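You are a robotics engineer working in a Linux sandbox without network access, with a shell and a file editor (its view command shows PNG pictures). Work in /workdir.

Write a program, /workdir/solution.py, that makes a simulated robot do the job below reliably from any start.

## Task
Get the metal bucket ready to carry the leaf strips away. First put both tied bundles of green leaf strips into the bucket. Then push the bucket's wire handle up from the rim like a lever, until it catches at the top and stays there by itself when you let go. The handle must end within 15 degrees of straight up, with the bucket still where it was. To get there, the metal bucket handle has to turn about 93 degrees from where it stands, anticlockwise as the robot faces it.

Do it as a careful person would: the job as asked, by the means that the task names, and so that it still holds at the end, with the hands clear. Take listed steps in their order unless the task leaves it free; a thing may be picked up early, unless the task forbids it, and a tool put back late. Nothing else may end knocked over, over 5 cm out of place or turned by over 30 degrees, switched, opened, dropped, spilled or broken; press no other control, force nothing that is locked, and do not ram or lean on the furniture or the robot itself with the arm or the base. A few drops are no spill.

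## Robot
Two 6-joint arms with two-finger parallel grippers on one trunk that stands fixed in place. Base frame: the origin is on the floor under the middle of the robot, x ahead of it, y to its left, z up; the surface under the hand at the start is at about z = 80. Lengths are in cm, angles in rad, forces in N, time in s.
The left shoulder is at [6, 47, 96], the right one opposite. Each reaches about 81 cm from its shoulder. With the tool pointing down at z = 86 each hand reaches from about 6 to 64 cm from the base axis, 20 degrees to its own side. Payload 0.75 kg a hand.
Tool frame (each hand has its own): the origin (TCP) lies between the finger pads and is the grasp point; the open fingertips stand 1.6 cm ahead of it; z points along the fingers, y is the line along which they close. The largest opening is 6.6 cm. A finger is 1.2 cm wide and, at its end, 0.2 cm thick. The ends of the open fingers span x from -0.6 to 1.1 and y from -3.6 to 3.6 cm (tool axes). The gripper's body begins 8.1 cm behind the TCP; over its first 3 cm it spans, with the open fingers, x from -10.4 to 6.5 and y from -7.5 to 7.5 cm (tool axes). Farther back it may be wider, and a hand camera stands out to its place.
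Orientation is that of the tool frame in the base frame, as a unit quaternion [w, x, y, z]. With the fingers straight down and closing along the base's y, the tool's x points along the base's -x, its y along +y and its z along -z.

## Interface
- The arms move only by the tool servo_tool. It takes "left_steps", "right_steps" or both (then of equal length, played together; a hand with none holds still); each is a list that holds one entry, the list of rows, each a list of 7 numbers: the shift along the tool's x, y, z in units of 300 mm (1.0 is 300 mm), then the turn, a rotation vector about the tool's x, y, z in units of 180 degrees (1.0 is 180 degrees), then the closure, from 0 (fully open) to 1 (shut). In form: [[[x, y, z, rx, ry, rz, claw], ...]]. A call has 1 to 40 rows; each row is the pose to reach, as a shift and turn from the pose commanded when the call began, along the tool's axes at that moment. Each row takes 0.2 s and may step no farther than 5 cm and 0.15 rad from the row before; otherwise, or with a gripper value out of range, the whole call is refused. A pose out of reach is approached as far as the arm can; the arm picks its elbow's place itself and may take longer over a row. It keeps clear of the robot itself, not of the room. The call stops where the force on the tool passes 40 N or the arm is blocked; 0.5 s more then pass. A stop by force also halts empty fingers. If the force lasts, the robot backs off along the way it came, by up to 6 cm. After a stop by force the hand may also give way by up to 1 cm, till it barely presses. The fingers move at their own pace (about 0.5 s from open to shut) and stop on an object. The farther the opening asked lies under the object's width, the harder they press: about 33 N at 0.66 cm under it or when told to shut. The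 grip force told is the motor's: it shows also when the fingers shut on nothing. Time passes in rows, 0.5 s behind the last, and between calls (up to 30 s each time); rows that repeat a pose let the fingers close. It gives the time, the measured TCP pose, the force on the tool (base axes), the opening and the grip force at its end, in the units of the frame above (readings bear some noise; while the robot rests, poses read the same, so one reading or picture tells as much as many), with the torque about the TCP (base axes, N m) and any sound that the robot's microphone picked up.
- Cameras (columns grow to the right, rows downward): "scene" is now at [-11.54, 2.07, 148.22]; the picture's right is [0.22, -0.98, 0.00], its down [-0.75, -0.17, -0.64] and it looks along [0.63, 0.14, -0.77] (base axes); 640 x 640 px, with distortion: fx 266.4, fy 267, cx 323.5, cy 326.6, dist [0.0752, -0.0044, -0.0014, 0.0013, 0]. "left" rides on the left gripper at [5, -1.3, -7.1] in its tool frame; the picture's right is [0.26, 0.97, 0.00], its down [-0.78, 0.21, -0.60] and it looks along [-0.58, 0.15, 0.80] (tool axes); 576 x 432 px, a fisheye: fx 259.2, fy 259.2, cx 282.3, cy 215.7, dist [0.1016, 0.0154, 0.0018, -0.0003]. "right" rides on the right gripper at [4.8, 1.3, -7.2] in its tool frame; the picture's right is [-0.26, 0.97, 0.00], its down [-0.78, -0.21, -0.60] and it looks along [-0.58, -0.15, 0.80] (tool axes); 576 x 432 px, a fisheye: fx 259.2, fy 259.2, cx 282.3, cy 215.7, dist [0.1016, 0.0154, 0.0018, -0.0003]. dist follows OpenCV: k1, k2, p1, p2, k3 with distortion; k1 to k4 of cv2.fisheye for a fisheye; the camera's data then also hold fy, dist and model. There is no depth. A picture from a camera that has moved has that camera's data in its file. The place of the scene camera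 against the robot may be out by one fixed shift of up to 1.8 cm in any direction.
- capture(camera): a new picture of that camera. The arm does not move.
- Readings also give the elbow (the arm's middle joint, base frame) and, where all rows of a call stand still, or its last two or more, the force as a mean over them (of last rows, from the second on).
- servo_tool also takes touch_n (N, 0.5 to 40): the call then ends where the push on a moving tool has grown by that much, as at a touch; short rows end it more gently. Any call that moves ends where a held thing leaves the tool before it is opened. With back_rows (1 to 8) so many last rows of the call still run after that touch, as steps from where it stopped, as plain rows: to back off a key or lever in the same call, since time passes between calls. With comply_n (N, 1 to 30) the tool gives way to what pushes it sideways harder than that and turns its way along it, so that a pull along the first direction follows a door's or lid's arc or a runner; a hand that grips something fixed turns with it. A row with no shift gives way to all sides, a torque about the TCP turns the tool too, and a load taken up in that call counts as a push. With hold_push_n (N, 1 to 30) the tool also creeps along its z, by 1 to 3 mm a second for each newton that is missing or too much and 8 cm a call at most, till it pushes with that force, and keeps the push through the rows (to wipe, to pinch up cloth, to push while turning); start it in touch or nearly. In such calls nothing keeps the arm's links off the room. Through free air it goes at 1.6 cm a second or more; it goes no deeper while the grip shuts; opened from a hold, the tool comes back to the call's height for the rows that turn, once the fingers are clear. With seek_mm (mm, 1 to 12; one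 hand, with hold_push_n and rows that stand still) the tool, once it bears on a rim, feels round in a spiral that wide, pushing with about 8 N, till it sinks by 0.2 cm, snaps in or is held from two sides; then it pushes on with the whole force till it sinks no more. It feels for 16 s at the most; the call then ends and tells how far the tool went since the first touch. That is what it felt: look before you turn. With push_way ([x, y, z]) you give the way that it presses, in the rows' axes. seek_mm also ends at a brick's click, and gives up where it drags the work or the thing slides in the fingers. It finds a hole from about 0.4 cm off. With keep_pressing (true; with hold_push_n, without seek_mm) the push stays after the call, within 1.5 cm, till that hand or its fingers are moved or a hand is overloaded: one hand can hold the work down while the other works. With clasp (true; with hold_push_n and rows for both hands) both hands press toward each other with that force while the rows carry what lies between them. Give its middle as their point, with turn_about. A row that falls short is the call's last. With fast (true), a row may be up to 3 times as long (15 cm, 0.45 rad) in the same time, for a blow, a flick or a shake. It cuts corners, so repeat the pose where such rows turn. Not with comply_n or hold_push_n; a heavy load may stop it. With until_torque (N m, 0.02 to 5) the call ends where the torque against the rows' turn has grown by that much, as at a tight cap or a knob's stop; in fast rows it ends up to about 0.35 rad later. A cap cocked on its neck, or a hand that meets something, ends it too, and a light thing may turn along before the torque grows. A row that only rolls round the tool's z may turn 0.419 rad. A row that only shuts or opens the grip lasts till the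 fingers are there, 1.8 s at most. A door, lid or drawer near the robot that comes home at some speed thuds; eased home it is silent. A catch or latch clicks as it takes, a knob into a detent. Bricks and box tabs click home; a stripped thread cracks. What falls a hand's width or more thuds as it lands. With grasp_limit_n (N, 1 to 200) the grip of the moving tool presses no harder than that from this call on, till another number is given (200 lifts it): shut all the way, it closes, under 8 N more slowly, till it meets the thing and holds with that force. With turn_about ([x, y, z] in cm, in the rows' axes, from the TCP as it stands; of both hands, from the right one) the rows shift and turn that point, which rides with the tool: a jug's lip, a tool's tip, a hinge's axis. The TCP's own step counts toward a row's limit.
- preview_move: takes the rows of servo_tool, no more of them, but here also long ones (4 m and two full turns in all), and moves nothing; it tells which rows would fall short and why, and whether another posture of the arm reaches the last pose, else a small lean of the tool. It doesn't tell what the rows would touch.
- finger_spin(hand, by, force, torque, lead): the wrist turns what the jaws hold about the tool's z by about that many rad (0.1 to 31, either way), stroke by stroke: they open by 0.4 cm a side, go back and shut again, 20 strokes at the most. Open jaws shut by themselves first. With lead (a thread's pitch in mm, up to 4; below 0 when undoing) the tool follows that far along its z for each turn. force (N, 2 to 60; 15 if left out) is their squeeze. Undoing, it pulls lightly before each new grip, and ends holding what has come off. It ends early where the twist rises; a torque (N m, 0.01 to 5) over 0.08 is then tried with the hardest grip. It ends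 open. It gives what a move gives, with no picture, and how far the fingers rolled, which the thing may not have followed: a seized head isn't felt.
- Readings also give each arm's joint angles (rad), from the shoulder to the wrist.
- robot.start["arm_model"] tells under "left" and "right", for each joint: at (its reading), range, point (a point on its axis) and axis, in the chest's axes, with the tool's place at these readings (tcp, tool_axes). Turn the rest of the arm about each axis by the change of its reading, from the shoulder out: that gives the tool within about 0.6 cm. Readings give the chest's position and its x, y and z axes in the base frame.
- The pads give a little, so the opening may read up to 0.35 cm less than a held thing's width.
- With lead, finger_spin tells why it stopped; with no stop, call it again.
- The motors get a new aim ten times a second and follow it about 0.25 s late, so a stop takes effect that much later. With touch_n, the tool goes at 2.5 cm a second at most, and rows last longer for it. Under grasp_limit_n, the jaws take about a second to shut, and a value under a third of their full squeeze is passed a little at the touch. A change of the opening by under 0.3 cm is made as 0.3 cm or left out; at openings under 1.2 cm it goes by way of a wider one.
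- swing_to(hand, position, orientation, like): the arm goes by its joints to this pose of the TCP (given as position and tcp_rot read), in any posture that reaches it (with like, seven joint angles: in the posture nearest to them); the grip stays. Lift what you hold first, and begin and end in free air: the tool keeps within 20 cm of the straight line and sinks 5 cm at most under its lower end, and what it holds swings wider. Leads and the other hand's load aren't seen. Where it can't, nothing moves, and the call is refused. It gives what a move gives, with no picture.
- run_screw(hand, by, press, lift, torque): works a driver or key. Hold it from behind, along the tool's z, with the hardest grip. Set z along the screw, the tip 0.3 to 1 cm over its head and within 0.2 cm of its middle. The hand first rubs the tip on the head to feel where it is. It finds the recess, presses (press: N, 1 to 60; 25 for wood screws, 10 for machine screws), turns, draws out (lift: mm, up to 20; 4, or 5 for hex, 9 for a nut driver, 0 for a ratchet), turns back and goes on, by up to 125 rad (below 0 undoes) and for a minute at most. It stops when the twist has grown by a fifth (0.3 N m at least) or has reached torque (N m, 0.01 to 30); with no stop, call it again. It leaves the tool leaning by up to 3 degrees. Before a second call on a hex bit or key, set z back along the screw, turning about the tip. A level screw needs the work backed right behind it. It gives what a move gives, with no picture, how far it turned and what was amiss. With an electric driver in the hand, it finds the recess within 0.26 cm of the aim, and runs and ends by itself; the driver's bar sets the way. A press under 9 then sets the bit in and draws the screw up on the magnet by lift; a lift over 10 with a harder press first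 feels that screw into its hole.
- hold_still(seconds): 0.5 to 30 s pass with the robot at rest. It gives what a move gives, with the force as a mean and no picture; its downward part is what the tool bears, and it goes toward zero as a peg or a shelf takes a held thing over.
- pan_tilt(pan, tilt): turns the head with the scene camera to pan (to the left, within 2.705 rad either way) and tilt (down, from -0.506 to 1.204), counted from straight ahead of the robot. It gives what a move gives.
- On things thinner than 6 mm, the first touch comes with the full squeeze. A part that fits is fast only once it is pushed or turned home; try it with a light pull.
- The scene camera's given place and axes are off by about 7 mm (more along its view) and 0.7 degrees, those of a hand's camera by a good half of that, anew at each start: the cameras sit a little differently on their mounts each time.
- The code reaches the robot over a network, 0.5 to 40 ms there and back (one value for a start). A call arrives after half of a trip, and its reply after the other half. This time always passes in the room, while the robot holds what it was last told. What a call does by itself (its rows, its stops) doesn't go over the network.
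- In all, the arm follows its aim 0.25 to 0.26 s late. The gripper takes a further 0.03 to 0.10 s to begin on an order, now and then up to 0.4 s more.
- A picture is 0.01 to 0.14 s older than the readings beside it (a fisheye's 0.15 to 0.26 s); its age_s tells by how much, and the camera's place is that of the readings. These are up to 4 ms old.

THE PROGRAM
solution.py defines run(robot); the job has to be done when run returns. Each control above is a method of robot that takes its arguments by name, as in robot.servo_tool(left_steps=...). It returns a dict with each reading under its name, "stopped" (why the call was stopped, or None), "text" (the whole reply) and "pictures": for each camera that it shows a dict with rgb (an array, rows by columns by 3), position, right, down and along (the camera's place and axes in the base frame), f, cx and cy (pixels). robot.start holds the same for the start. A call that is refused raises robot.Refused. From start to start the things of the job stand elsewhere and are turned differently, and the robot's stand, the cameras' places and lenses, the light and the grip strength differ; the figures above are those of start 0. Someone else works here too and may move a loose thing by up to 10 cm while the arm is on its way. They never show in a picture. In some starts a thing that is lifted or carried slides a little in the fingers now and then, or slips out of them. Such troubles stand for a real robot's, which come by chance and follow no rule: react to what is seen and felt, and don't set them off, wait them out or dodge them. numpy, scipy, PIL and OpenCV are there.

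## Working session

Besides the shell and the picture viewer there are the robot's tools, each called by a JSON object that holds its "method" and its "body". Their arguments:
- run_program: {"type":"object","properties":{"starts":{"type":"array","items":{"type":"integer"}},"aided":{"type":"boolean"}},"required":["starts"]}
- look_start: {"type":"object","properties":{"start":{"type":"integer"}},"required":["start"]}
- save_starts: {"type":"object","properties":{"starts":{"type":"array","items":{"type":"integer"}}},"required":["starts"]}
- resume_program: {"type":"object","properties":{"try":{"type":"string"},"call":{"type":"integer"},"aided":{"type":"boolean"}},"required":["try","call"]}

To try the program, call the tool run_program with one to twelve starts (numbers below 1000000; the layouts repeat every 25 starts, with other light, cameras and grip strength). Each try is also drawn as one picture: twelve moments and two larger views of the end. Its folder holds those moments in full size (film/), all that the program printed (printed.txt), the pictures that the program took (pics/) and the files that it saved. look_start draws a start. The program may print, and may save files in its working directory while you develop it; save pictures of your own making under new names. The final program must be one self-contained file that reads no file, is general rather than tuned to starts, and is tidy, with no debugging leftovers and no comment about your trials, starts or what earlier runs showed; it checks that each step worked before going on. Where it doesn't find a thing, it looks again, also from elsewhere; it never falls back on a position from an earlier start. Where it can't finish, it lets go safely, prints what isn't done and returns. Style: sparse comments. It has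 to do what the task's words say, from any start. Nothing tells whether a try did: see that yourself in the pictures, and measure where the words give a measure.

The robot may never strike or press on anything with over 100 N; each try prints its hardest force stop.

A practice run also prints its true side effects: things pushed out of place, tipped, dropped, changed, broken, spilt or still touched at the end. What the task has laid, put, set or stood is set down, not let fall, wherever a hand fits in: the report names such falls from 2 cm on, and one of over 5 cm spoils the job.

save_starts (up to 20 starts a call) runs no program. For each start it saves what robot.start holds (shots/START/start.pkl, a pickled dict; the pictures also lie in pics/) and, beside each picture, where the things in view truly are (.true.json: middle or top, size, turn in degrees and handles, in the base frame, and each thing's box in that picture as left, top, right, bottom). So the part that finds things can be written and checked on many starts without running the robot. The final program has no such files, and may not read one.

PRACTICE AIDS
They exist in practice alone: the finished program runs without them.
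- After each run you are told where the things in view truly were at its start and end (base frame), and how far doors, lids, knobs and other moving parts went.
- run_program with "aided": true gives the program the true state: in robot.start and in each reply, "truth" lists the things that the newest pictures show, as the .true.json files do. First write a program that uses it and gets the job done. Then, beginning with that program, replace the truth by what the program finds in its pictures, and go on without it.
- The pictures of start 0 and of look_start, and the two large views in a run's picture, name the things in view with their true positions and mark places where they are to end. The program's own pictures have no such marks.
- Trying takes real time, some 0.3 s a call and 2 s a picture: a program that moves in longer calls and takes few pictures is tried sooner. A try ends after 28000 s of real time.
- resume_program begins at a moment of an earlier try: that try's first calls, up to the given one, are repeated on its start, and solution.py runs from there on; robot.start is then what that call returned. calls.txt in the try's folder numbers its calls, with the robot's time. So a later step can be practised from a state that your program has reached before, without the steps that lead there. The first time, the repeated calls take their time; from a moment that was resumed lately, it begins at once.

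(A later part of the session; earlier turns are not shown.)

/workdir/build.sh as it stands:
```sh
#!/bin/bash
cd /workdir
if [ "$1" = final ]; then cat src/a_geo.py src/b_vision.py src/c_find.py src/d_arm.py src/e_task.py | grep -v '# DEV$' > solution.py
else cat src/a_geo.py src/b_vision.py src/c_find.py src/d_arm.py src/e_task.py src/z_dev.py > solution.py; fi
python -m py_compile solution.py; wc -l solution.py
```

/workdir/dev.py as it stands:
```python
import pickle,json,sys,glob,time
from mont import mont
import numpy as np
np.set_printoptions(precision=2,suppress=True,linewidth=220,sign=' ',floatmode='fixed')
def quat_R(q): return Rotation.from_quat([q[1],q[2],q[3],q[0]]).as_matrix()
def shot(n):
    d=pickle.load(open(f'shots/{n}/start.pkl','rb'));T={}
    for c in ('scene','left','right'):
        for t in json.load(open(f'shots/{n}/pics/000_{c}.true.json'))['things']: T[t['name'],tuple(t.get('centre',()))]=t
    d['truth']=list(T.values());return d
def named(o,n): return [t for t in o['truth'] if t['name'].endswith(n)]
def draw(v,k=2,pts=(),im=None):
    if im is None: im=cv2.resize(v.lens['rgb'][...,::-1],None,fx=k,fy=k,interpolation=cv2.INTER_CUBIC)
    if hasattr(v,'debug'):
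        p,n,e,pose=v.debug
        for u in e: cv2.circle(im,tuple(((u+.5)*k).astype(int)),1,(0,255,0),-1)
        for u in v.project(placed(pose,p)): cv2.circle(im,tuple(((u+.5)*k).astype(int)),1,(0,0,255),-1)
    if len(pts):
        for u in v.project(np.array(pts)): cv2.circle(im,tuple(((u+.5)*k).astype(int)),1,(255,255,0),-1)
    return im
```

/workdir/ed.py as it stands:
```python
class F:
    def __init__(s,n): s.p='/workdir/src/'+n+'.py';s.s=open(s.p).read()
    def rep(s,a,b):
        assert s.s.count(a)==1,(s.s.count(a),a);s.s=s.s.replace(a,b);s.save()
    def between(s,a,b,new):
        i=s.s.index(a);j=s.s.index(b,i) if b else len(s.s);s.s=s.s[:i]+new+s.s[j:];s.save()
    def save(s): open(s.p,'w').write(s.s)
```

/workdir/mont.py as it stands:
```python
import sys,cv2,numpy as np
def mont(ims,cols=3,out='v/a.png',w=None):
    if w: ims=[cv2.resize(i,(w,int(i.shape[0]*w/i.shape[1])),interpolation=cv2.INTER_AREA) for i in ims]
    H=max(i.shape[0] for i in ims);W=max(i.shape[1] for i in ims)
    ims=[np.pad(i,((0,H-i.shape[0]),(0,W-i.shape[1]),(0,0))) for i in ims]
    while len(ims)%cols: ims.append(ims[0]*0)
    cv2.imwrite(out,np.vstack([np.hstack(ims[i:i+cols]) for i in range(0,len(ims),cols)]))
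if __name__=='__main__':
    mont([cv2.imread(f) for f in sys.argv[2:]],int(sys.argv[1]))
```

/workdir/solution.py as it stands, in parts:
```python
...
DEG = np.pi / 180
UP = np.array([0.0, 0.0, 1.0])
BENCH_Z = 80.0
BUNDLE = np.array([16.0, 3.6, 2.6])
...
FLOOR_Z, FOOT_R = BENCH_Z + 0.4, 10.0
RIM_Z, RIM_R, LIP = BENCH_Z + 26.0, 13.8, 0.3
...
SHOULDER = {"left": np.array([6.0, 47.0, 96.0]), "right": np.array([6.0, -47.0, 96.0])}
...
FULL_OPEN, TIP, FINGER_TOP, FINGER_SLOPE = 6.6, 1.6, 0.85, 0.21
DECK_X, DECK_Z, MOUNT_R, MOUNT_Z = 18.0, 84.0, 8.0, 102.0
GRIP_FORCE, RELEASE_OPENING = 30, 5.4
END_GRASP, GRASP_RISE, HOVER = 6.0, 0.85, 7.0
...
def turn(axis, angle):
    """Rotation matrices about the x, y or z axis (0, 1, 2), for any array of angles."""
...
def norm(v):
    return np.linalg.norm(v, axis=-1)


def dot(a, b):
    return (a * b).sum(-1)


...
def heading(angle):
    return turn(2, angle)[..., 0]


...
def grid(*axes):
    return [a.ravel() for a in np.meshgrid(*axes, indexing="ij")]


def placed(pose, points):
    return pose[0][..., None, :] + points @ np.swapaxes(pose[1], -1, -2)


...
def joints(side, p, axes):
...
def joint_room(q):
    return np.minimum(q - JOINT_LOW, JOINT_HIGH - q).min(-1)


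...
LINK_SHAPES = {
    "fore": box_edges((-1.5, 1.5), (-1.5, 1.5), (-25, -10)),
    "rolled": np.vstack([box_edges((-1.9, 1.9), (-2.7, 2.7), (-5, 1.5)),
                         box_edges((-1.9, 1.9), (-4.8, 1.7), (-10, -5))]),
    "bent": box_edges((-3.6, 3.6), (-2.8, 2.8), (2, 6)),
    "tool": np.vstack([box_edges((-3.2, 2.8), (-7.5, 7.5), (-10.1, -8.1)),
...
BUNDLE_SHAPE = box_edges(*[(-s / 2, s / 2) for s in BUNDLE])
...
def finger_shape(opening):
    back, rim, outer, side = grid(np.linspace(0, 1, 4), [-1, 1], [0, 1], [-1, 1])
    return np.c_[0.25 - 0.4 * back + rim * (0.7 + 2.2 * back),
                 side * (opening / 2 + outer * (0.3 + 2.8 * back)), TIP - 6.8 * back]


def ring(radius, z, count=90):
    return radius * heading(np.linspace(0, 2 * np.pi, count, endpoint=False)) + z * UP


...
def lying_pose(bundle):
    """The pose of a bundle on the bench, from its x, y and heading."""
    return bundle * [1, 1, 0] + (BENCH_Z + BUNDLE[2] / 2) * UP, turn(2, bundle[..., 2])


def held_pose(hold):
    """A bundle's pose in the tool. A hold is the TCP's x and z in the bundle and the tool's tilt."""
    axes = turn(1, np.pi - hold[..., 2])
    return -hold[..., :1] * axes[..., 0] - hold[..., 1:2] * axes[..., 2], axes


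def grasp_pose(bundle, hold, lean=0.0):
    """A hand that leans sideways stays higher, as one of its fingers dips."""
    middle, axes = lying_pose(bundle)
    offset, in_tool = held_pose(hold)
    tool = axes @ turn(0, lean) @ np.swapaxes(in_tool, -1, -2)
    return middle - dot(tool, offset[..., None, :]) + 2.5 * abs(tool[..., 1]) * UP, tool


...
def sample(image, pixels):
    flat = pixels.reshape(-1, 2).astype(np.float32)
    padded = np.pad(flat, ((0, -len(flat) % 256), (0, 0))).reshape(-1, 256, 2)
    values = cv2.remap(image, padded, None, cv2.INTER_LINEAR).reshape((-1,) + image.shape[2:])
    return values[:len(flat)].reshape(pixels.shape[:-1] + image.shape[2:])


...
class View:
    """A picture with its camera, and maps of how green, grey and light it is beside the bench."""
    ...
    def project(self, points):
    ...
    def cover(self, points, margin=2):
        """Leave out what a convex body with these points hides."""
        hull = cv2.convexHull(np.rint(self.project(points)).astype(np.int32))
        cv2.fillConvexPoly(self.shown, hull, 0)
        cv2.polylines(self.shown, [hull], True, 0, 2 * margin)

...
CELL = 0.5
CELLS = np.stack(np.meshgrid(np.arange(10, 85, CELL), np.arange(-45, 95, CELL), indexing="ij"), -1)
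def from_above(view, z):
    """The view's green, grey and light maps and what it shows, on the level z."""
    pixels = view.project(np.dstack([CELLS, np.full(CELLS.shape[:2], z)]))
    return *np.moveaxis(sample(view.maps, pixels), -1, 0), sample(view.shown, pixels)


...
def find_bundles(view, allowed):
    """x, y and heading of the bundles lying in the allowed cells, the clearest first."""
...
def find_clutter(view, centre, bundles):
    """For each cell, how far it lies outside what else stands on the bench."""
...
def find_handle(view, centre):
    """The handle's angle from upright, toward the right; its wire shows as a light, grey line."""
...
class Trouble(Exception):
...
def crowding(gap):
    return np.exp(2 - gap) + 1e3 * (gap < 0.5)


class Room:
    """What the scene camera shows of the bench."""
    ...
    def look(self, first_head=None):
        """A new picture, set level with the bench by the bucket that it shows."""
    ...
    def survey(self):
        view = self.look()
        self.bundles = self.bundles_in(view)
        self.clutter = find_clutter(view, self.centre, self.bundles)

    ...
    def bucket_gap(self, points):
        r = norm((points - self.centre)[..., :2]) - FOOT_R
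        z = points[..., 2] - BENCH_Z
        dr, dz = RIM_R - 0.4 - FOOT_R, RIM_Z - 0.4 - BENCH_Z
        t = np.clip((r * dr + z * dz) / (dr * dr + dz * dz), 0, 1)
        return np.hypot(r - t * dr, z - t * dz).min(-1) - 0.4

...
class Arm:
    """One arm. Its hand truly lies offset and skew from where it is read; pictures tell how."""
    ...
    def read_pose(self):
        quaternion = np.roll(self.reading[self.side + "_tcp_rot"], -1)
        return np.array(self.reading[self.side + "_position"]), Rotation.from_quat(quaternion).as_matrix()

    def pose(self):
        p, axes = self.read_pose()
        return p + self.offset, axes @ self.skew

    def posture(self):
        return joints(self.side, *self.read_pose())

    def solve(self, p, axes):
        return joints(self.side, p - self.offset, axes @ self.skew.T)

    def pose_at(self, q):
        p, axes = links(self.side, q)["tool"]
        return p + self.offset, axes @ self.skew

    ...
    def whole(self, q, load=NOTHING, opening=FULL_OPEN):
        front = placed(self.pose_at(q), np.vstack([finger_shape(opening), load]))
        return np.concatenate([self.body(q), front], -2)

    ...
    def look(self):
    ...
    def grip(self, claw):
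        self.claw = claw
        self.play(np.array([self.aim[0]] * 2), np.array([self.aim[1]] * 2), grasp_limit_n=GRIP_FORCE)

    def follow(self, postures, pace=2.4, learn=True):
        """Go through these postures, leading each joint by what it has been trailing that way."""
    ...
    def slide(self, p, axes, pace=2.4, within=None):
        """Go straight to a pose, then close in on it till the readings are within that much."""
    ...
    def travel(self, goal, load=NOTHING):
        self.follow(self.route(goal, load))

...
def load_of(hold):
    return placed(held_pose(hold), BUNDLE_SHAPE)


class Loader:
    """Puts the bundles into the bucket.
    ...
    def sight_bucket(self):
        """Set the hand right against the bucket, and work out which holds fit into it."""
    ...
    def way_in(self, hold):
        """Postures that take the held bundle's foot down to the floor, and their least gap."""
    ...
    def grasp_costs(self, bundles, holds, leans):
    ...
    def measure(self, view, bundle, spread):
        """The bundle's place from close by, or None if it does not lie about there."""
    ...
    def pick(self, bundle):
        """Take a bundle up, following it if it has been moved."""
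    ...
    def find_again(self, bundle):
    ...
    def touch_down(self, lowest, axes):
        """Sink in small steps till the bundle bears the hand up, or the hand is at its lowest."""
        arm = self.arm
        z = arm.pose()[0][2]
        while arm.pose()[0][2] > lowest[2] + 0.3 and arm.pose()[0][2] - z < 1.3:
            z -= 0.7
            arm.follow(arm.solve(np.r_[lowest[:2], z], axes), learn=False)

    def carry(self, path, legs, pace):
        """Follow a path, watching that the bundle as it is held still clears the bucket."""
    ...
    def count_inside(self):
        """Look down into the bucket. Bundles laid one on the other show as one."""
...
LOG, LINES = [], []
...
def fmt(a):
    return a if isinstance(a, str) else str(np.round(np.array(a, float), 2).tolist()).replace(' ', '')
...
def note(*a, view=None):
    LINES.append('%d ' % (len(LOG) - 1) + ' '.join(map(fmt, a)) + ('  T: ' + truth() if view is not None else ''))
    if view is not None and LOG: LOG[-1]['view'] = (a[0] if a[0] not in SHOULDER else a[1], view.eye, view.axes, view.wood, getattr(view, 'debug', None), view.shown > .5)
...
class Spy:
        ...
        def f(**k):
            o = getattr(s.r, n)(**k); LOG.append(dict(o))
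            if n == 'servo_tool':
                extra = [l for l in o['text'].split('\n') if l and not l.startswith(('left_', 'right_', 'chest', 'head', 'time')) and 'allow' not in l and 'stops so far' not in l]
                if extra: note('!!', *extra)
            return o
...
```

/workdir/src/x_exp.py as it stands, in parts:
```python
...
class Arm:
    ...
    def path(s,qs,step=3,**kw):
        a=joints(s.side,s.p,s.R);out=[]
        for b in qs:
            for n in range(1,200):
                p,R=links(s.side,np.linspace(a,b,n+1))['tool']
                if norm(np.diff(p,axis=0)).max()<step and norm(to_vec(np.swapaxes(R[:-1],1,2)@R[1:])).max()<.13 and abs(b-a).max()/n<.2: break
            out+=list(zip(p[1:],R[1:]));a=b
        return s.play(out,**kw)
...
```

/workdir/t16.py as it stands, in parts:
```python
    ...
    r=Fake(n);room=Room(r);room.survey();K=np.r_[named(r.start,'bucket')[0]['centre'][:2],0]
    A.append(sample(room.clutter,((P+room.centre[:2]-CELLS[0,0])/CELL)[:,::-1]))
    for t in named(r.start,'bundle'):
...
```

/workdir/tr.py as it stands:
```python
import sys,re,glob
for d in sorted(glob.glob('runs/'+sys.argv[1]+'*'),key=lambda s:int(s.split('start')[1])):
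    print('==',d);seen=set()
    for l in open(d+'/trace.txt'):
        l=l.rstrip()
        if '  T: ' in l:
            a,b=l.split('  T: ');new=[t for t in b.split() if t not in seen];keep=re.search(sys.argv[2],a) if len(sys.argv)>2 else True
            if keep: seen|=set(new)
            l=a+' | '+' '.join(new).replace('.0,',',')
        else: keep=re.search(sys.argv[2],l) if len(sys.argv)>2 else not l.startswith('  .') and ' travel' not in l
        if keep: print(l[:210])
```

View /workdir/v/a.png

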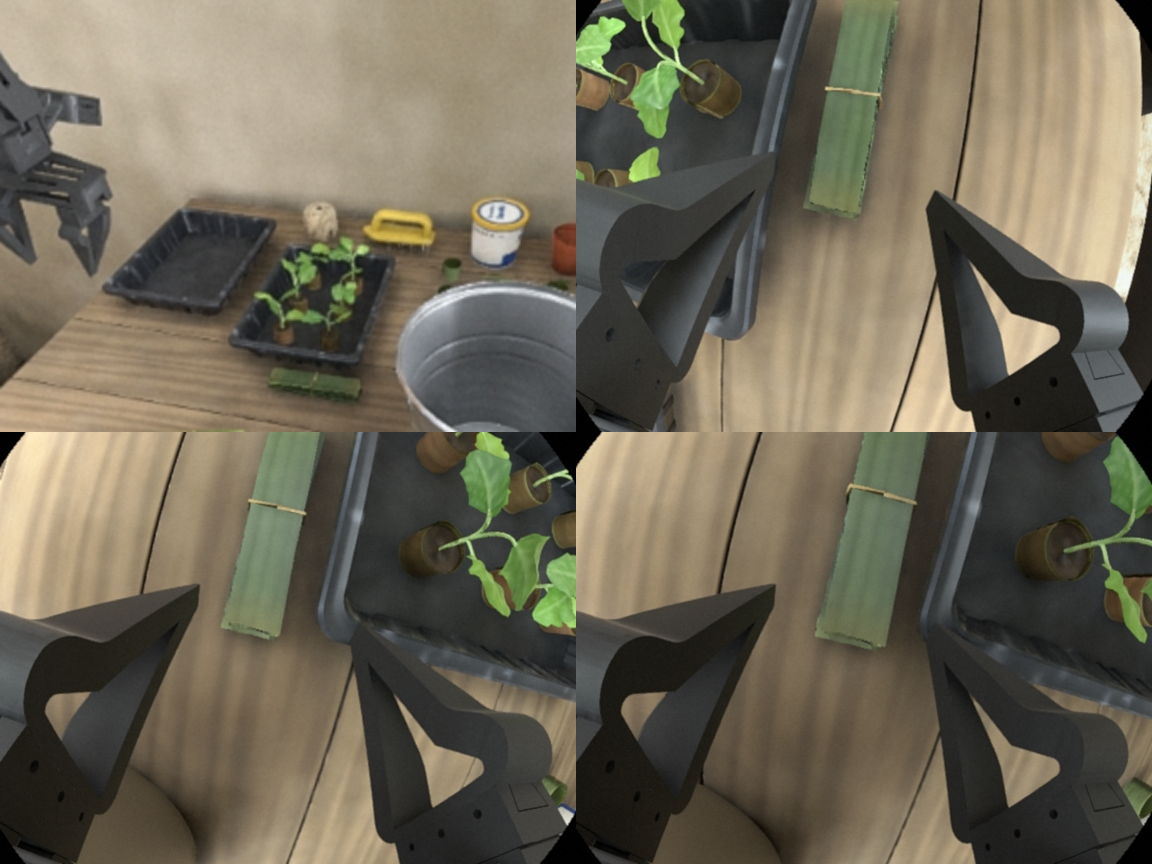

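```bash
cd /workdir && cat > ff.py <<'E'
exec(open('solution.py').read()+open('dev.py').read())
edges=[0,.45,.55,.7,.9,1.2,3.2]
print('elbow bins',edges)
for d in sorted(sum([glob.glob('runs/'+a+'*') for a in sys.argv[1:]],[])):
    L=pickle.load(open(d+'/log.pkl','rb'));A=[]
    for o in L:
        if 'left_force' in o:
            q=joints('left',np.array(o['left_position']),quat_R(o['left_tcp_rot']));A.append((q[2],norm(np.array(o['left_force']))))
    A=np.array(A);b=np.digitize(A[:,0],edges)
    print(d[5:].ljust(14),' '.join('%3.0f(%2d)'%(A[b==k,1].max(initial=0),(b==k).sum()) for k in range(1,len(edges))),'min elbow %.2f'%A[:,0].min())
E
python ff.py 006 008 009 011; grep -h "out of reach" runs/*/trace.txt | cut -c1-300 | head; sed -n 60,68p runs/011_start12/calls.txt | cut -c1-200;  python tr.py 011_start12 '^  \. (5[0-9]|6[0-9]) '
```

```text
elbow bins [0, 0.45, 0.55, 0.7, 0.9, 1.2, 3.2]
006_start14     27( 1)  31( 3)  32( 2)   0( 0)  20( 4)  20(21) min elbow 0.41
006_start16      0( 0)  31( 2)   0( 0)  32( 1)   0( 0)  16(26) min elbow 0.49
008_start0       0( 0)   0( 0)  32( 9)  33( 8)  30(31)  19(35) min elbow 0.61
008_start1       0( 0)   0( 0)  32( 7)  31( 6)  30(33)  21(35) min elbow 0.60
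008_start14      0( 0)   0( 0)   0( 0)  19( 1)   0( 0)  16(50) min elbow 0.75
009_start14     32( 6)  35(12)  32(12)  29( 5)  23( 1)  18(52) min elbow 0.36
009_start17      0( 0)   0( 0)  30( 2)  29( 2)  26( 7)  33(69) min elbow 0.66
009_start3       0( 0)   0( 0)  29( 1)  25( 5)  30(28)  40(119) min elbow 0.66
011_start12      0( 0)   0( 0)  35( 6)  34(34)  25( 3)  16(31) min elbow 0.55
011_start14     26( 3)  29( 6)  31( 3)  34( 7)  23( 2)  16(31) min elbow 0.42
011_start16      0( 0)   0( 0)  29( 2)  31( 3)  24( 6)  19(56) min elbow 0.68
011_start2       0( 0)  30( 1)  27( 7)  27( 9)  22(12)  20(33) min elbow 0.53
011_start22      0( 0)   0( 0)  29( 5)  27( 5)  27(14)  22(40) min elbow 0.67
011_start3       0( 0)   0( 0)  31( 4)  26( 5)  25(16)  26(44) min elbow 0.65
56 !! left hand out of reach, approached as far as the arm can: row 1 (row 1: the arm is stretched; short by 0.4 cm and 0.017 rad)
57 PRINT Setback: a pose was out of reach
66 !! left hand out of reach, approached as far as the arm can: row 1 (row 1: the arm can't take that pose from this posture; short by 0.0 cm and 0.052 rad)
67 PRINT Setback: a pose was out of reach
60 98.5 s servo_tool
61 99.6 s servo_tool
62 100.8 s servo_tool
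63 101.9 s servo_tool
64 103.0 s servo_tool
65 103.0 s capture
66 104.5 s servo_tool
67 108.8 s servo_tool
68 114.2 s servo_tool
== runs/011_start12
  . 52 t90.1 l goal [47.2,-0.7,115.1] err [0.24,0.36,-0.09] q [0.3,-0.4,0.9,0.2,-0.4,-0.1] lead [-1.4,-0.4] F [-14.6,17.9,-11.7]
  . 54 t92.6 l goal [48.8,-2.6,104.8] err [0.08,-0.04,-0.22] q [0.1,-0.0,0.6,-0.3,-0.7,-0.0] lead [-1.4,-0.1] F [-14.5,15.4,-5.5]
  . 56 t94.9 l goal [49.4,-3.4,96.4] err [0.23,0.01,-0.01] q [0.1,0.1,0.1,0.0,-0.5,0.1] lead [-1.4,-0.0] F [14.5,-17.5,5.1]
  . 58 t96.2 l goal [49.4,-3.4,95.7] err [0.12,0.13,0.02] q [0.2,0.1,-0.2,0.0,0.3,0.3] lead [-1.4,-0.0] F [-21.3,26.4,-6.6]
  . 59 t97.3 l goal [49.4,-3.4,95.0] err [0.16,-0.03,0.38] q [0.1,0.2,-1.0,-0.1,0.6,0.2] lead [-1.4,-0.0] F [12.6,-15.0,5.9]
  . 60 t98.5 l goal [49.4,-3.4,94.3] err [0.14,0.03,0.12] q [0.2,0.2,-0.7,-0.2,0.5,0.2] lead [-1.4,-0.0] F [15.2,-16.4,5.0]
  . 61 t99.6 l goal [49.4,-3.4,93.6] err [0.18,0.0,0.21] q [0.2,0.2,-0.7,-0.2,0.3,0.2] lead [-1.4,-0.0] F [18.0,-20.5,6.6]
  . 62 t100.8 l goal [49.4,-3.4,92.9] err [0.35,-0.16,0.79] q [0.1,0.1,-1.4,0.1,0.4,-0.0] lead [-1.4,-0.0] F [21.9,-24.4,8.5]
  . 63 t101.9 l goal [49.4,-3.4,92.2] err [0.44,-0.1,1.12] q [0.2,-0.5,-0.6,-0.1,-0.4,-0.3] lead [-1.4,-0.0] F [21.1,-23.3,10.1]
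  . 64 t103.0 l goal [49.4,-3.4,91.5] err [0.54,-0.05,1.25] q [0.3,-0.6,-0.7,0.0,-0.3,-0.4] lead [-1.4,-0.0] F [7.9,-7.0,11.1]
  . 67 t108.8 l goal [46.5,0.1,124.9] err [-0.45,0.15,-3.32] q [-0.1,-4.6,13.6,-0.8,-8.0,0.4] lead [-1.4,-0.0] F [1.3,-2.9,-3.5]
  . 68 t114.2 l goal [30.9,48.4,116.0] err [-1.39,0.39,-2.3] q [3.0,-4.1,7.9,-2.4,-4.3,2.2] lead [-1.4,0.8] F [13.1,-1.3,8.8]
```

```bash
cd /workdir && cp -r src src_ctx3 && python - <<'E'
from ed import F
a=F('a_geo')
a.rep("END_GRASP, GRASP_RISE, HOVER = 6.0, 0.85, 7.0","END_GRASP, GRASP_RISE, HOVER, PRESS = 6.0, 0.85, 7.0, 2.6")
e=F('e_task')
e.rep("for foot in np.linspace(RIM_Z + 5, FLOOR_Z, 16):","for foot in np.r_[np.linspace(RIM_Z + 5, FLOOR_Z + 2, 15), FLOOR_Z - PRESS]:")
e.rep("roll = 26 * DEG * (-1) ** self.laid","roll = ROLL * (-1) ** self.laid")
a.rep("GRIP_FORCE, RELEASE_OPENING = 30, 5.4","GRIP_FORCE, RELEASE_OPENING, ROLL = 30, 5.4, 26 * DEG")
E
./build.sh; cat > t18.py <<'E'
exec(open('solution.py').read()+open('dev.py').read())
class Fake:
    def __init__(s,n): s.start=shot(n)
    def capture(s,camera): return s.start
names=sum([[k+str(i*len(s)//len(s))[:0]]*len(s) for i,(k,s) in enumerate(LINK_SHAPES.items())],[])+['finger']*len(finger_shape(5))+['load']*len(BUNDLE_SHAPE)
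loc=np.vstack(list(LINK_SHAPES.values())+[finger_shape(5),BUNDLE_SHAPE])
for n in (14,4,12,3):
    r=Fake(n);room=Room(r);room.survey();room.centre=np.r_[named(r.start,'bucket')[0]['centre'][:2],0];arm=Arm(r,room,'left');L=Loader(arm)
    for ROLL in np.array([-26,0,26,180])*DEG:
        s=f'{n} roll {ROLL/DEG:.0f}'
        for t in (20,40):
            h=np.array([6,1.8,t*DEG]);path,g=L.way_in(h);P=arm.whole(path[-1],load_of(h),5.4);G=room.bucket_gap(P[:,None])
            lim={k:G[np.array(names)==k].min() for k in set(names)}
            s+=f' | t{t} g{g:.1f} out{L.info[0]} p{L.info[1]:.0f} el{path[-1][2]:.2f} '+' '.join(f'{k}{v:.1f}' for k,v in sorted(lim.items(),key=lambda x:x[1])[:3])
        print(s)
E
python t18.py
```

```text
1167 solution.py
14 roll -26 | t20 g0.5 out3.5 p40 el0.43 rolled0.5 bent1.4 load2.2 | t40 g0.5 out1.5 p35 el0.49 rolled0.5 bent0.8 tool1.2
14 roll 0 | t20 g0.4 out4.5 p50 el0.73 bent0.4 rolled0.6 tool2.7 | t40 g0.6 out0.0 p30 el0.45 bent0.6 rolled1.2 tool1.6
14 roll 26 | t20 g0.5 out3.5 p40 el0.43 rolled0.5 bent1.4 load2.2 | t40 g0.5 out1.5 p35 el0.49 rolled0.5 bent0.8 tool1.2
14 roll 180 | t20 g0.0 out-10.0 p20 el1.28 finger-0.4 tool-0.4 bent-0.3 | t40 g0.0 out-10.0 p40 el1.63 finger-0.4 load-0.2 tool-0.2
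4 roll -26 | t20 g0.6 out2.5 p35 el0.93 rolled0.6 load1.6 bent1.6 | t40 g2.0 out1.5 p25 el0.65 rolled2.0 tool2.3 load3.0
4 roll 0 | t20 g0.9 out1.0 p30 el0.92 rolled0.9 bent1.4 load1.8 | t40 g2.2 out0.5 p25 el0.77 rolled2.2 tool2.4 bent2.4
4 roll 26 | t20 g0.6 out2.5 p35 el0.93 rolled0.6 load1.6 bent1.6 | t40 g2.0 out1.5 p25 el0.65 rolled2.0 tool2.3 load3.0
4 roll 180 | t20 g0.0 out-10.0 p20 el1.53 finger-0.4 tool-0.4 bent-0.3 | t40 g0.0 out-7.0 p40 el1.69 tool-0.4 finger0.3 load0.5
12 roll -26 | t20 g0.7 out2.0 p32 el1.00 rolled0.7 load1.1 bent1.7 | t40 g2.3 out2.0 p25 el0.72 rolled2.3 tool2.7 load3.2
12 roll 0 | t20 g0.9 out1.0 p30 el1.02 rolled0.9 bent1.4 load1.8 | t40 g2.5 out1.0 p22 el0.74 rolled2.5 tool2.9 bent3.6
12 roll 26 | t20 g0.7 out2.0 p32 el1.00 rolled0.7 load1.1 bent1.7 | t40 g2.3 out2.0 p25 el0.72 rolled2.3 tool2.7 load3.2
12 roll 180 | t20 g0.0 out-10.0 p20 el1.58 finger-0.4 tool-0.4 bent-0.3 | t40 g0.0 out-6.0 p40 el1.69 tool-0.3 finger-0.1 bent0.0
3 roll -26 | t20 g1.8 out4.5 p30 el1.19 rolled1.8 load2.0 tool3.0 | t40 g3.4 out3.0 p25 el1.15 load3.4 tool3.4 rolled3.5
3 roll 0 | t20 g2.1 out3.0 p25 el1.18 rolled2.1 load2.8 tool3.5 | t40 g3.7 out2.5 p22 el1.12 tool3.7 rolled3.7 load4.7
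3 roll 26 | t20 g1.8 out4.5 p30 el1.19 rolled1.8 load2.0 tool3.0 | t40 g3.4 out3.0 p25 el1.15 load3.4 tool3.4 rolled3.5
3 roll 180 | t20 g0.0 out-10.0 p20 el1.86 finger-0.4 tool-0.4 bent-0.3 | t40 g0.0 out-0.5 p40 el1.71 tool-0.3 rolled0.0 bent0.2
```

```bash
cd /workdir && python - <<'E'
from ed import F
a=F('a_geo')
a.rep("HANDLE_REST = 93 * DEG\n","HANDLE_REST = 93 * DEG\nTRAY_Z, TRAY_FLARE, PLANT_Z = BENCH_Z + 5.0, 3.6, BENCH_Z + 13.0\n")
a.rep("GRIP_FORCE, RELEASE_OPENING, ROLL = 30, 5.4, 26 * DEG","GRIP_FORCE, RELEASE_OPENING = 30, 5.4")
a.rep("END_GRASP, GRASP_RISE, HOVER, PRESS = 6.0, 0.85, 7.0, 2.6","END_GRASP, GRASP_RISE, HOVER, PRESS, RUN_UP = 6.0, 0.85, 7.0, 2.6, 1.5\nLEANS = np.arange(-10, 11, 5) * DEG")
a.rep("grid(np.linspace(0, 1, 4), [-1, 1], [0, 1], [-1, 1])","grid(np.linspace(0, 1, 7), [-1, 1], [0, 1], [-1, 1])")
a.between("def grasp_pose(",None,'''def grasp_pose(bundle, hold, lean=0.0):
    """A hand that leans to a side also keeps to that side, and higher, as one finger dips."""
    middle, axes = lying_pose(bundle)
    offset, in_tool = held_pose(hold)
    tool = axes @ turn(0, lean) @ np.swapaxes(in_tool, -1, -2)
    sine = np.sin(lean)[..., None]
    return middle - dot(tool, offset[..., None, :]) - 3 * sine * axes[..., 1] + 2.5 * abs(sine) * UP, tool
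''')
c=F('c_find')
c.between("def find_clutter(","def find_handle(",'''def distances(taken):
    taken[-1] = True
    outside, inside = (ndimage.distance_transform_edt(m) for m in (~taken, taken))
    return (CELL * (outside - inside)).astype(np.float32)


def find_trays(view, centre, bundles):
    """For each cell, how far it lies outside the trays, whose lips flare out from their feet."""
    green, grey, _, shown = from_above(view, BENCH_Z)
    taken = ((green + grey) * shown > 0.55) & (CELLS[..., 0] > centre[0] - FOOT_R)
    for bundle in bundles:
        local = abs((CELLS - bundle[:2]) @ turn(2, bundle[2])[:2, :2])
        taken &= (local > BUNDLE[:2] / 2 + 3).any(-1)
    taken = ndimage.binary_closing(ndimage.binary_opening(taken, iterations=3), iterations=6)
    return distances(ndimage.binary_fill_holes(taken)) - TRAY_FLARE


def refine_trays(view, away):
    """The same map, corrected where a hand's camera sees the lips from close by."""
    _, grey, _, shown = from_above(view, TRAY_Z)
    seen = ndimage.binary_erosion(shown > 0.5) & (norm(CELLS - view.eye[:2]) < 14)
    cells_off, nearest = ndimage.distance_transform_edt(~seen, return_indices=True)
    lips = ndimage.binary_opening(grey[tuple(nearest)] > 0.5, iterations=2) & (away < 3.5)
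    taken = np.where(cells_off * CELL < 3, lips, away < 0) | (away < -3.5)
    return distances(ndimage.binary_fill_holes(ndimage.binary_closing(taken, iterations=6)))


''')
d=F('d_arm')
d.rep("self.centre = self.clutter = None","self.centre = self.trays = None")
d.between("        self.clutter = find_clutter","    def bucket_gap",'''        self.trays = find_trays(view, self.centre, self.bundles)

    def hide_bucket(self, view):
        if (self.centre + RIM_Z * UP - view.eye) @ view.axes[:, 2] > RIM_R:
            view.cover(self.centre + np.vstack([ring(FOOT_R, BENCH_Z), ring(RIM_R, RIM_Z)]))

    def bundles_in(self, view, allowed=True):
        self.hide_bucket(view)
        return find_bundles(view, allowed & (norm(CELLS - SHOULDER["left"][:2]) < 68))

''')
d.rep("sample(self.clutter,","sample(self.trays,")
d.rep('''        # A tray's lip overhangs its foot, and its plants stand farther in.
        blocks = [(away - 2, z - BENCH_Z - 5.5), (away + 2, z - BENCH_Z - 13),
                  (x - DECK_X, z - DECK_Z),
''','''        blocks = [(away, z - TRAY_Z - 0.3), (away + TRAY_FLARE, z - PLANT_Z), (x - DECK_X, z - DECK_Z),
''')
d.rep('''            if self.reading["stopped"] or "out of reach" in self.reading["text"]:
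                self.aim = self.read_pose()
                raise Trouble(self.reading["stopped"] or "a pose was out of reach")
''','''            if self.reading["stopped"] or norm(self.read_pose()[0] - p[-1]) > 8:
                self.aim = self.read_pose()
                raise Trouble(self.reading["stopped"] or "a pose was not reached")
''')
e=F('e_task')
e.rep("roll = ROLL * (-1) ** self.laid","roll = 26 * DEG * (-1) ** self.laid")
e.rep('''            gap[usable] = self.room.bucket_gap(arm.whole(q[usable], load, RELEASE_OPENING))
''','''            gap[usable] = self.room.bucket_gap(arm.whole(q[usable], load, RELEASE_OPENING))
            gap[usable] += 0.6 * (foot < FLOOR_Z)  # The floor keeps the hand short of this aim.
''')
e.rep('"""Postures that take the held bundle\'s foot down to the floor, and their least gap."""','"""Postures that press the held bundle\'s foot lightly on the floor, and their least gap."""')
e.between("    def grasp_costs(","    def measure(",'''    def grasp_costs(self, bundles, holds, leans, opening=FULL_OPEN):
        p, axes = grasp_pose(bundles, holds, leans)
        q = np.array([self.arm.solve(p + rise * UP, axes) for rise in (0, HOVER / 2, HOVER)])
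        room = joint_room(q).min(0)
        gap, usable = np.zeros(len(p)), room > 0.02
        if usable.any():
            body = self.arm.body(q[:, usable])
            fingers = self.room.gap(placed(self.arm.pose_at(q[:, usable]), finger_shape(opening)))
            gap[usable] = np.min([self.room.gap(body), (fingers + 0.7) * (fingers > 0.7),
                                  body[..., 2].min(-1) - BENCH_Z + 0.5], (0, 1))
        return 2 * crowding(gap) + 2 * (0.15 - room).clip(0) + 20 * np.square(leans)

    def grasps(self, bundle):
        """Plans to grip a bundle, and their costs. Holds that do not fit the bucket need a regrip."""
        others = np.stack(grid([0, 3, END_GRASP], GRASP_RISE, np.arange(-30, 31, 15) * DEG), -1)
        holds = np.vstack([self.end_holds, others])
        extra = np.r_[self.hold_costs, 2.5 + 0.05 * others[:, 0] + abs(others[:, 2] - 15 * DEG)]
        ends, which, leans = grid([0, np.pi], range(len(holds)), LEANS)
        costs = self.grasp_costs(bundle + np.outer(ends, UP), holds[which], leans) + extra[which]
        return list(map(Plan, ends, holds[which], leans)), costs

    def plans(self, bundle):
        """The grasps and, for a bundle that is hemmed in, shoves at its end that free it."""
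        plans, costs = self.grasps(bundle)
        hemmed_in = costs.min() > 8
        tilts, leans = grid(np.arange(-15, 31, 15) * DEG, LEANS)
        reach = BUNDLE[0] / 2 + FINGER_TOP + TIP * np.sin(tilts)
        holds = np.stack(np.broadcast_arrays(reach + RUN_UP, GRASP_RISE, tilts), -1)
        for end, slant, length in itertools.product((0, np.pi), np.arange(-40, 41, 20) * DEG, (3, 5)):
            shove, headed, cost = -length * heading(slant), bundle + end * UP, np.full(len(holds), np.inf)
            if hemmed_in:
                after = shoved(headed, shove)
                hand = headed + turn(2, headed[2]) @ (shove - [RUN_UP, 0, 0])
                spine = placed(lying_pose(after), BUNDLE_SHAPE * [1, 0, 0])
                cost = (sum(self.grasp_costs(b, holds, leans, 0.0) for b in (headed, hand)) / 2
                        + 4 + self.grasps(after)[1].min() + crowding(self.room.gap(spine))
                        + 1e3 * (after[0] < min(bundle[0], self.room.centre[0] - 6)))
            plans += [Plan(end, hold, lean, shove) for hold, lean in zip(holds, leans)]
            costs = np.r_[costs, cost]
        return plans, costs

''')
e.rep('''def load_of(hold):
    return placed(held_pose(hold), BUNDLE_SHAPE)
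''','''Plan = collections.namedtuple("Plan", "end hold lean shove", defaults=[None])


def load_of(hold):
    return placed(held_pose(hold), BUNDLE_SHAPE)


def shoved(bundle, shove):
    """Where a bundle gets to when its front end is shoved that far, in its own axes."""
    swing, half = 0.1 * shove[1], BUNDLE[0] / 2
    return bundle + turn(2, bundle[2]) @ (shove + half * (heading(0) - heading(swing))) + swing * UP
''')
a.rep("import itertools\n","import collections\nimport itertools\n")
e.between("    def pick(","    def find_again(",'''    def pick(self, bundle):
        """Take a bundle up, planning anew where things lie otherwise when seen from close by."""
        arm, room = self.arm, self.room
        room.bundles = others = [b for b in room.bundles if b is not bundle]
        for attempt in range(8):
            plans, costs = self.plans(bundle)
            choice = costs.argmin()
            end, hold, lean, shove = plans[choice]
            note("grasp", costs[choice], bundle[:2], (bundle[2] + end) / DEG, hold[0], hold[2] / DEG, lean / DEG, 0 if shove is None else shove)  # DEV
            if costs[choice] > 50:
                raise Trouble("a bundle lies where the hand cannot take it")
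            p, axes = grasp_pose(bundle + end * UP, hold, lean)
            arm.claw, room.bundles = 0.0, others + [bundle]
            arm.travel(arm.solve(p + HOVER * UP, axes))
            view, room.bundles = arm.look(), others
            room.trays = refine_trays(view, room.trays)
            seen = self.measure(view, bundle, 1.2)
            LOG[-1]["trays"] = room.trays  # DEV
            if seen is None:
                bundle = self.find_again(bundle)
                continue
            moved, bundle = (abs(seen - bundle) > [2, 2, 10 * DEG]).any(), seen
            costs = self.plans(bundle)[1]
            if moved or costs[choice] > min(costs.min() + 1.5 * (1 + attempt), 50):
                continue
            if shove is not None:
                self.nudge(bundle + end * UP, hold, lean, shove)
            elif self.close_on(bundle + end * UP, hold, lean):
                return
            bundle = self.find_again(bundle)
        raise Trouble("a bundle could not be gripped")

''')
e.rep('''    def close_on(''','''    def nudge(self, bundle, hold, lean, shove):
        arm, frame = self.arm, turn(2, bundle[2])
        p, axes = grasp_pose(bundle, hold, lean)
        arm.claw = 1.0
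        try:
            for rise in (4.5, 0.0):
                arm.slide(p + rise * UP, axes, pace=1.5, within=0.4)
            for step in (np.zeros(3), shove):
                arm.slide(p + frame @ (step - [RUN_UP, 0, 0]), axes, pace=0.6, within=0.4)
                note("shove", view=arm.look())  # DEV
            arm.slide(p + frame @ shove, axes)
        finally:
            arm.slide(arm.pose()[0] + HOVER * UP, axes, pace=1.5)
        arm.grip(0.0)

    def close_on(''')
e.between("    def touch_down(","    def carry(",'''    def touch_down(self, p, axes):
        """Sink toward a pose in small steps, till the bundle bears the hand up."""
        arm = self.arm
        steps = 1 + int(norm(p - arm.pose()[0]) / 0.85)
        for q in np.linspace(arm.posture(), arm.solve(p, axes), steps + 1)[1:]:
            arm.follow(q, learn=False)
            if arm.pose()[0][2] - arm.pose_at(q)[0][2] > 1.4:
                break

''')
e.between("            drop = placed((p, axes), load_of(self.hold))","    def count_inside(",'''            short = placed((p, axes), load_of(self.hold))[:, 2].min() - (FLOOR_Z - PRESS)
            if short > gap:
                raise Trouble("a bundle shifted in the fingers")
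            self.touch_down(p - short * UP, axes)
            note("touch", arm.pose()[0] - p + (short - PRESS) * UP, view=arm.look())  # DEV
            self.laid += 1
            arm.grip(1 - RELEASE_OPENING / FULL_OPEN)
        finally:
            above = np.flatnonzero(arm.pose_at(path)[0][:, 2] > arm.pose()[0][2])
            # The stretched arm sags as it rises, so its shoulder is held a little higher.
            arm.follow(path[max(above, default=0)::-1] - [0, 1.2 * DEG, 0, 0, 0, 0], pace=2.0)

''')
E
./build.sh; cat > t19.py <<'E'
exec(open('solution.py').read()+open('dev.py').read())
class Fake:
    def __init__(s,n): s.start=shot(n)
    def capture(s,camera): return s.start
for n in range(25):
  s=f'{n:2d}';show=False
  for true in (1,0):
    r=Fake(n);room=Room(r);room.survey();K=np.r_[named(r.start,'bucket')[0]['centre'][:2],0];arm=Arm(r,room,'left')
    if true:
        room.centre=K;d=abs(CELLS-K[:2]-[30.5,35.5])-[16,12];room.trays=(norm(d.clip(0))+d.max(-1).clip(None,0)).astype(np.float32)
        B=[np.r_[t['centre'][:2],t['yaw']*DEG] for t in named(r.start,'bundle')]
    else: B=room.bundles;arm.offset=room.centre-K
    B.sort(key=lambda b:-norm(b[:2]-K[:2]))
    L=Loader(arm);L.hover=lambda *a:0;arm.align=lambda o:True;L.sight_bucket();s+=' ##'
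    for i,b in enumerate(B):
        room.bundles=B[i+1:];t=time.time();P,c=L.plans(b);p=P[c.argmin()];show|=c.min()>2.2
        s+=f' | {c.min():.1f} y{(b[2]+p.end)/DEG:.0f} a{p.hold[0]:.1f} t{p.hold[2]/DEG:.0f} l{p.lean/DEG:.0f}'+('' if p.shove is None else f' SH{fmt(p.shove[:2].round(1))} {time.time()-t:.1f}s')
  if show: print(s)
E
time python t19.py
```

```text
1238 solution.py
 1 ## | 1.6 y161 a6.0 t20 l5 | 4.3 y10 a3.0 t0 l-5 ## | 1.8 y165 a6.0 t20 l10 | 4.1 y7 a3.0 t15 l5
 2 ## | 1.2 y-150 a6.0 t20 l-5 | 3.9 y6 a3.0 t15 l-5 ## | 1.2 y210 a6.0 t20 l0 | 3.9 y7 a6.0 t20 l10
 3 ## | 0.2 y105 a6.0 t35 l0 | 6.7 y-98 a3.0 t15 l10 ## | 0.2 y105 a6.0 t35 l0 | 6.7 y262 a6.0 t-15 l10
12 ## | 3.2 y-16 a0.0 t0 l-5 | 1.1 y-170 a6.0 t30 l0 ## | 3.1 y-15 a0.0 t0 l-5 | 1.0 y188 a6.0 t35 l0
15 ## | 2.0 y190 a6.0 t20 l0 | 3.1 y192 a6.0 t35 l10 ## | 1.7 y188 a6.0 t25 l-5 | 3.1 y195 a6.0 t40 l10
16 ## | 0.9 y11 a6.0 t20 l-5 | 2.5 y200 a6.0 t25 l10 ## | 1.0 y15 a6.0 t20 l-5 | 2.6 y202 a6.0 t25 l10
17 ## | 0.2 y113 a6.0 t30 l0 | 3.2 y28 a0.0 t15 l-5 ## | 0.2 y112 a6.0 t30 l0 | 3.0 y30 a0.0 t15 l-5
22 ## | 0.2 y284 a6.0 t35 l0 | 8.0 y90 a10.3 t0 l-10 SH[-3.8,3.2] 2.3s ## | 0.2 y-75 a6.0 t35 l0 | 7.0 y90 a10.8 t15 l-10 SH[-3.8,3.2] 2.3s
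real	2m54.549s
user	2m48.970s
sys	0m6.674s
```

```bash
cd /workdir && cat > t20.py <<'E'
exec(open('solution.py').read()+open('dev.py').read())
class Fake:
    def __init__(s,o): s.start=o
    def capture(s,camera): return s.start
ims=[]
for a in sys.argv[1:]:
    run,*idx=a.split(',');L=pickle.load(open(f'runs/{run}/log.pkl','rb'));room=Room(Fake(L[0]));room.survey()
    for i in map(int,idx):
        o=L[i];tag,eye,axes,w,dbg,sh=o['view'];v=View(o['pictures']['left'],w);v.eye,v.axes,v.shown=eye,axes,sh.astype(np.float32)
        T=o['trays'] if 'trays' in o else refine_trays(v,room.trays);im=draw(v,1)
        for M,col in ((room.trays,(0,0,255)),(T,(0,255,255))):
            P=CELLS[(M>-0.3)&(M<=0.5)&(norm(CELLS-eye[:2])<22)]
            for u in v.project(np.c_[P,np.full(len(P),TRAY_Z)]): cv2.circle(im,tuple(u.astype(int)),2,col,-1)
        ims.append(im)
mont(ims,3,w=400)
E
python tr.py 011 'measure' | cut -c1-60 | tr '\n' ';' | cut -c1-3000 | sed 's/measure[^;]*//g'; python t20.py 011_start22,38,40 011_start3,37 011_start2,41 011_start16,11,45
```

```text
== runs/011_start2;5 ;7 ;9 ;40 ;43 ;45 ;== runs/011_start3;5 ;7 ;9 ;37 ;39 ;41 ;55 ;57 ;59 ;== runs/011_start12;5 ;7 ;9 ;37 ;39 ;41 ;== runs/011_start14;5 ;7 ;9 ;33 ;35 ;37 ;== runs/011_start16;5 ;7 ;11 ;13 ;15 ;45 ;47 ;49 ;== runs/011_start22;5 ;7 ;9 ;38 ;40 ;45 ;47 ;Traceback (most recent call last):
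  File "/workdir/t20.py", line 9, in <module>
    o=L[i];tag,eye,axes,w,dbg,sh=o['view'];v=View(o['pictures']['left'],w);v.eye,v.axes,v.shown=eye,axes,sh.astype(np.float32)
                                 ~^^^^^^^^
KeyError: 'view'
```

View /workdir/v/a.png

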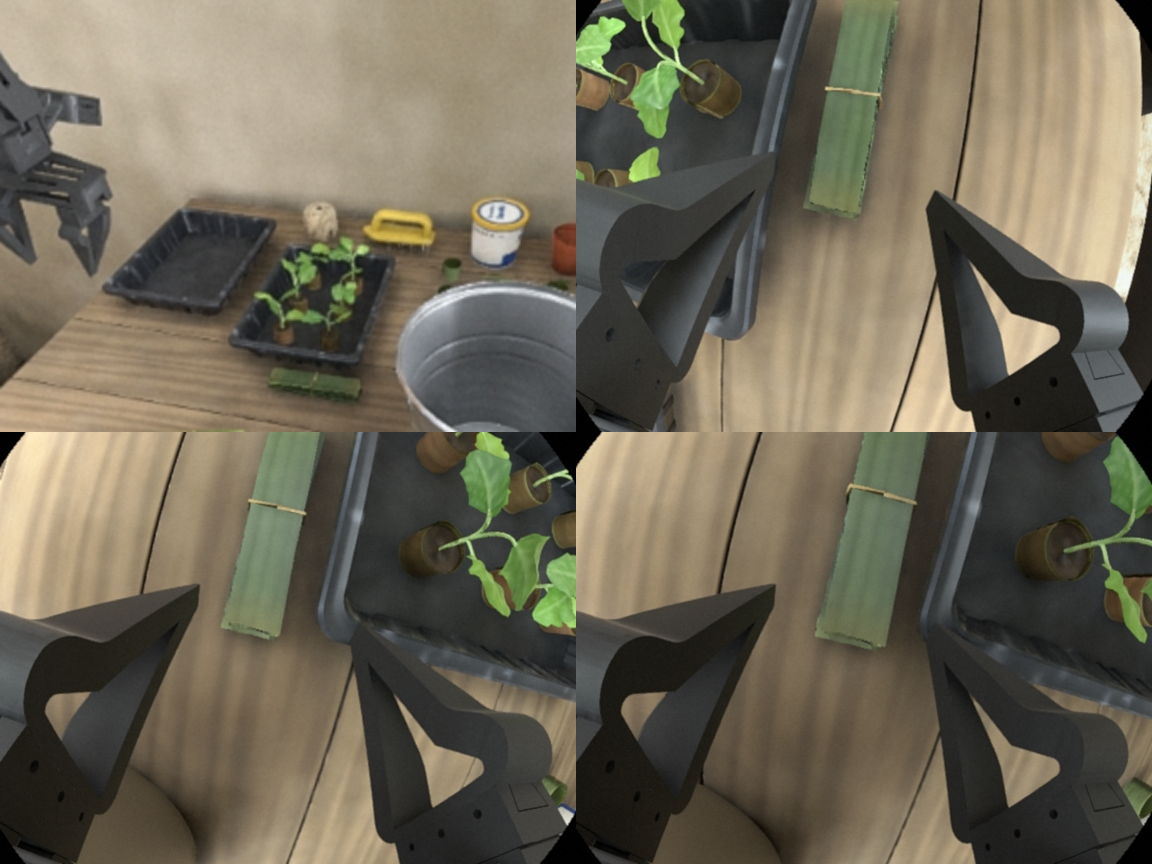

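```bash
cd /workdir && python t20.py 011_start22,38,40 011_start3,37 011_start2,40 011_start16,11,45 && echo ok
```

```text
ok
```

View /workdir/v/a.png

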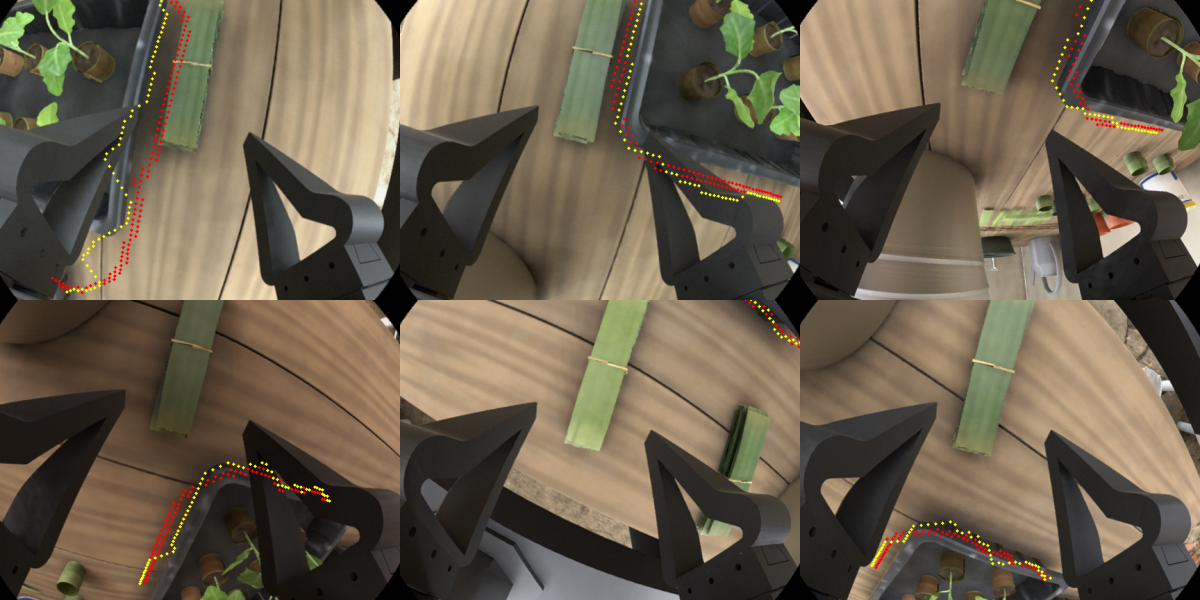

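```bash
cd /workdir && python - <<'E'
from ed import F
c=F('c_find')
c.between("def distances(","def find_trays(",'''def distances(taken, bridge=12):
    """How far each cell lies outside the taken ones, once dents and holes in these are filled."""
    taken[-1] = True
    outside = CELL * ndimage.distance_transform_edt(~taken)
    inside = CELL * ndimage.distance_transform_edt(outside < bridge)
    return (np.maximum(outside, bridge) - inside - CELL / 2).astype(np.float32)


''')
c.rep('''    taken = ndimage.binary_closing(ndimage.binary_opening(taken, iterations=3), iterations=6)
    return distances(ndimage.binary_fill_holes(taken)) - TRAY_FLARE
''','''    return distances(ndimage.binary_opening(taken, iterations=3)) - TRAY_FLARE
''')
c.rep('"""For each cell, how far it lies outside the trays, whose lips flare out from their feet."""','"""A map of the distance to the trays, whose lips flare out from the feet that show."""')
c.rep('''    taken = np.where(cells_off * CELL < 3, lips, away < 0) | (away < -3.5)
    return distances(ndimage.binary_fill_holes(ndimage.binary_closing(taken, iterations=6)))
''','''    return distances(np.where(cells_off * CELL < 3, lips, away < 0) | (away < -3.5))
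''')
E
./build.sh; sed -i 's/room.clutter/room.trays/' t16.py; python t16.py | head -3; python - <<'E'
exec(open('/workdir/solution.py').read()+open('/workdir/dev.py').read())
class Fake:
    def __init__(s,n): s.start=shot(n)
    def capture(s,camera): return s.start
ims=[]
for n in (2,14,12,22,7,9):
    r=Fake(n);room=Room(r);room.survey();T=room.trays
    im=np.dstack([(T<0)*120+(T<-3.6)*100]*3).astype(np.uint8);d=(abs(CELLS-room.centre[:2]-[30.5,35.5])-[16,12]).max(-1);im[abs(d)<.3]=(0,0,255)
    im[abs(norm(CELLS-room.centre[:2])-10)<.3]=(0,255,255)
    for b in room.bundles: im[(abs((CELLS-b[:2])@turn(2,b[2])[:2,:2])<BUNDLE[:2]/2).all(-1)]=(0,200,0)
    ims.append(im[::-1,::-1])
mont(ims,3)
E
```

```text
1238 solution.py
[-0.97 -1.83 -1.96 -1.31  0.63 -1.84 -2.58 -4.94]
[ 0.51 -0.12 -0.22 -0.15  1.50 -1.29 -1.71 -3.32]
[ 1.93  1.59  1.25  1.59  2.73 -0.11 -0.97 -1.99]
```

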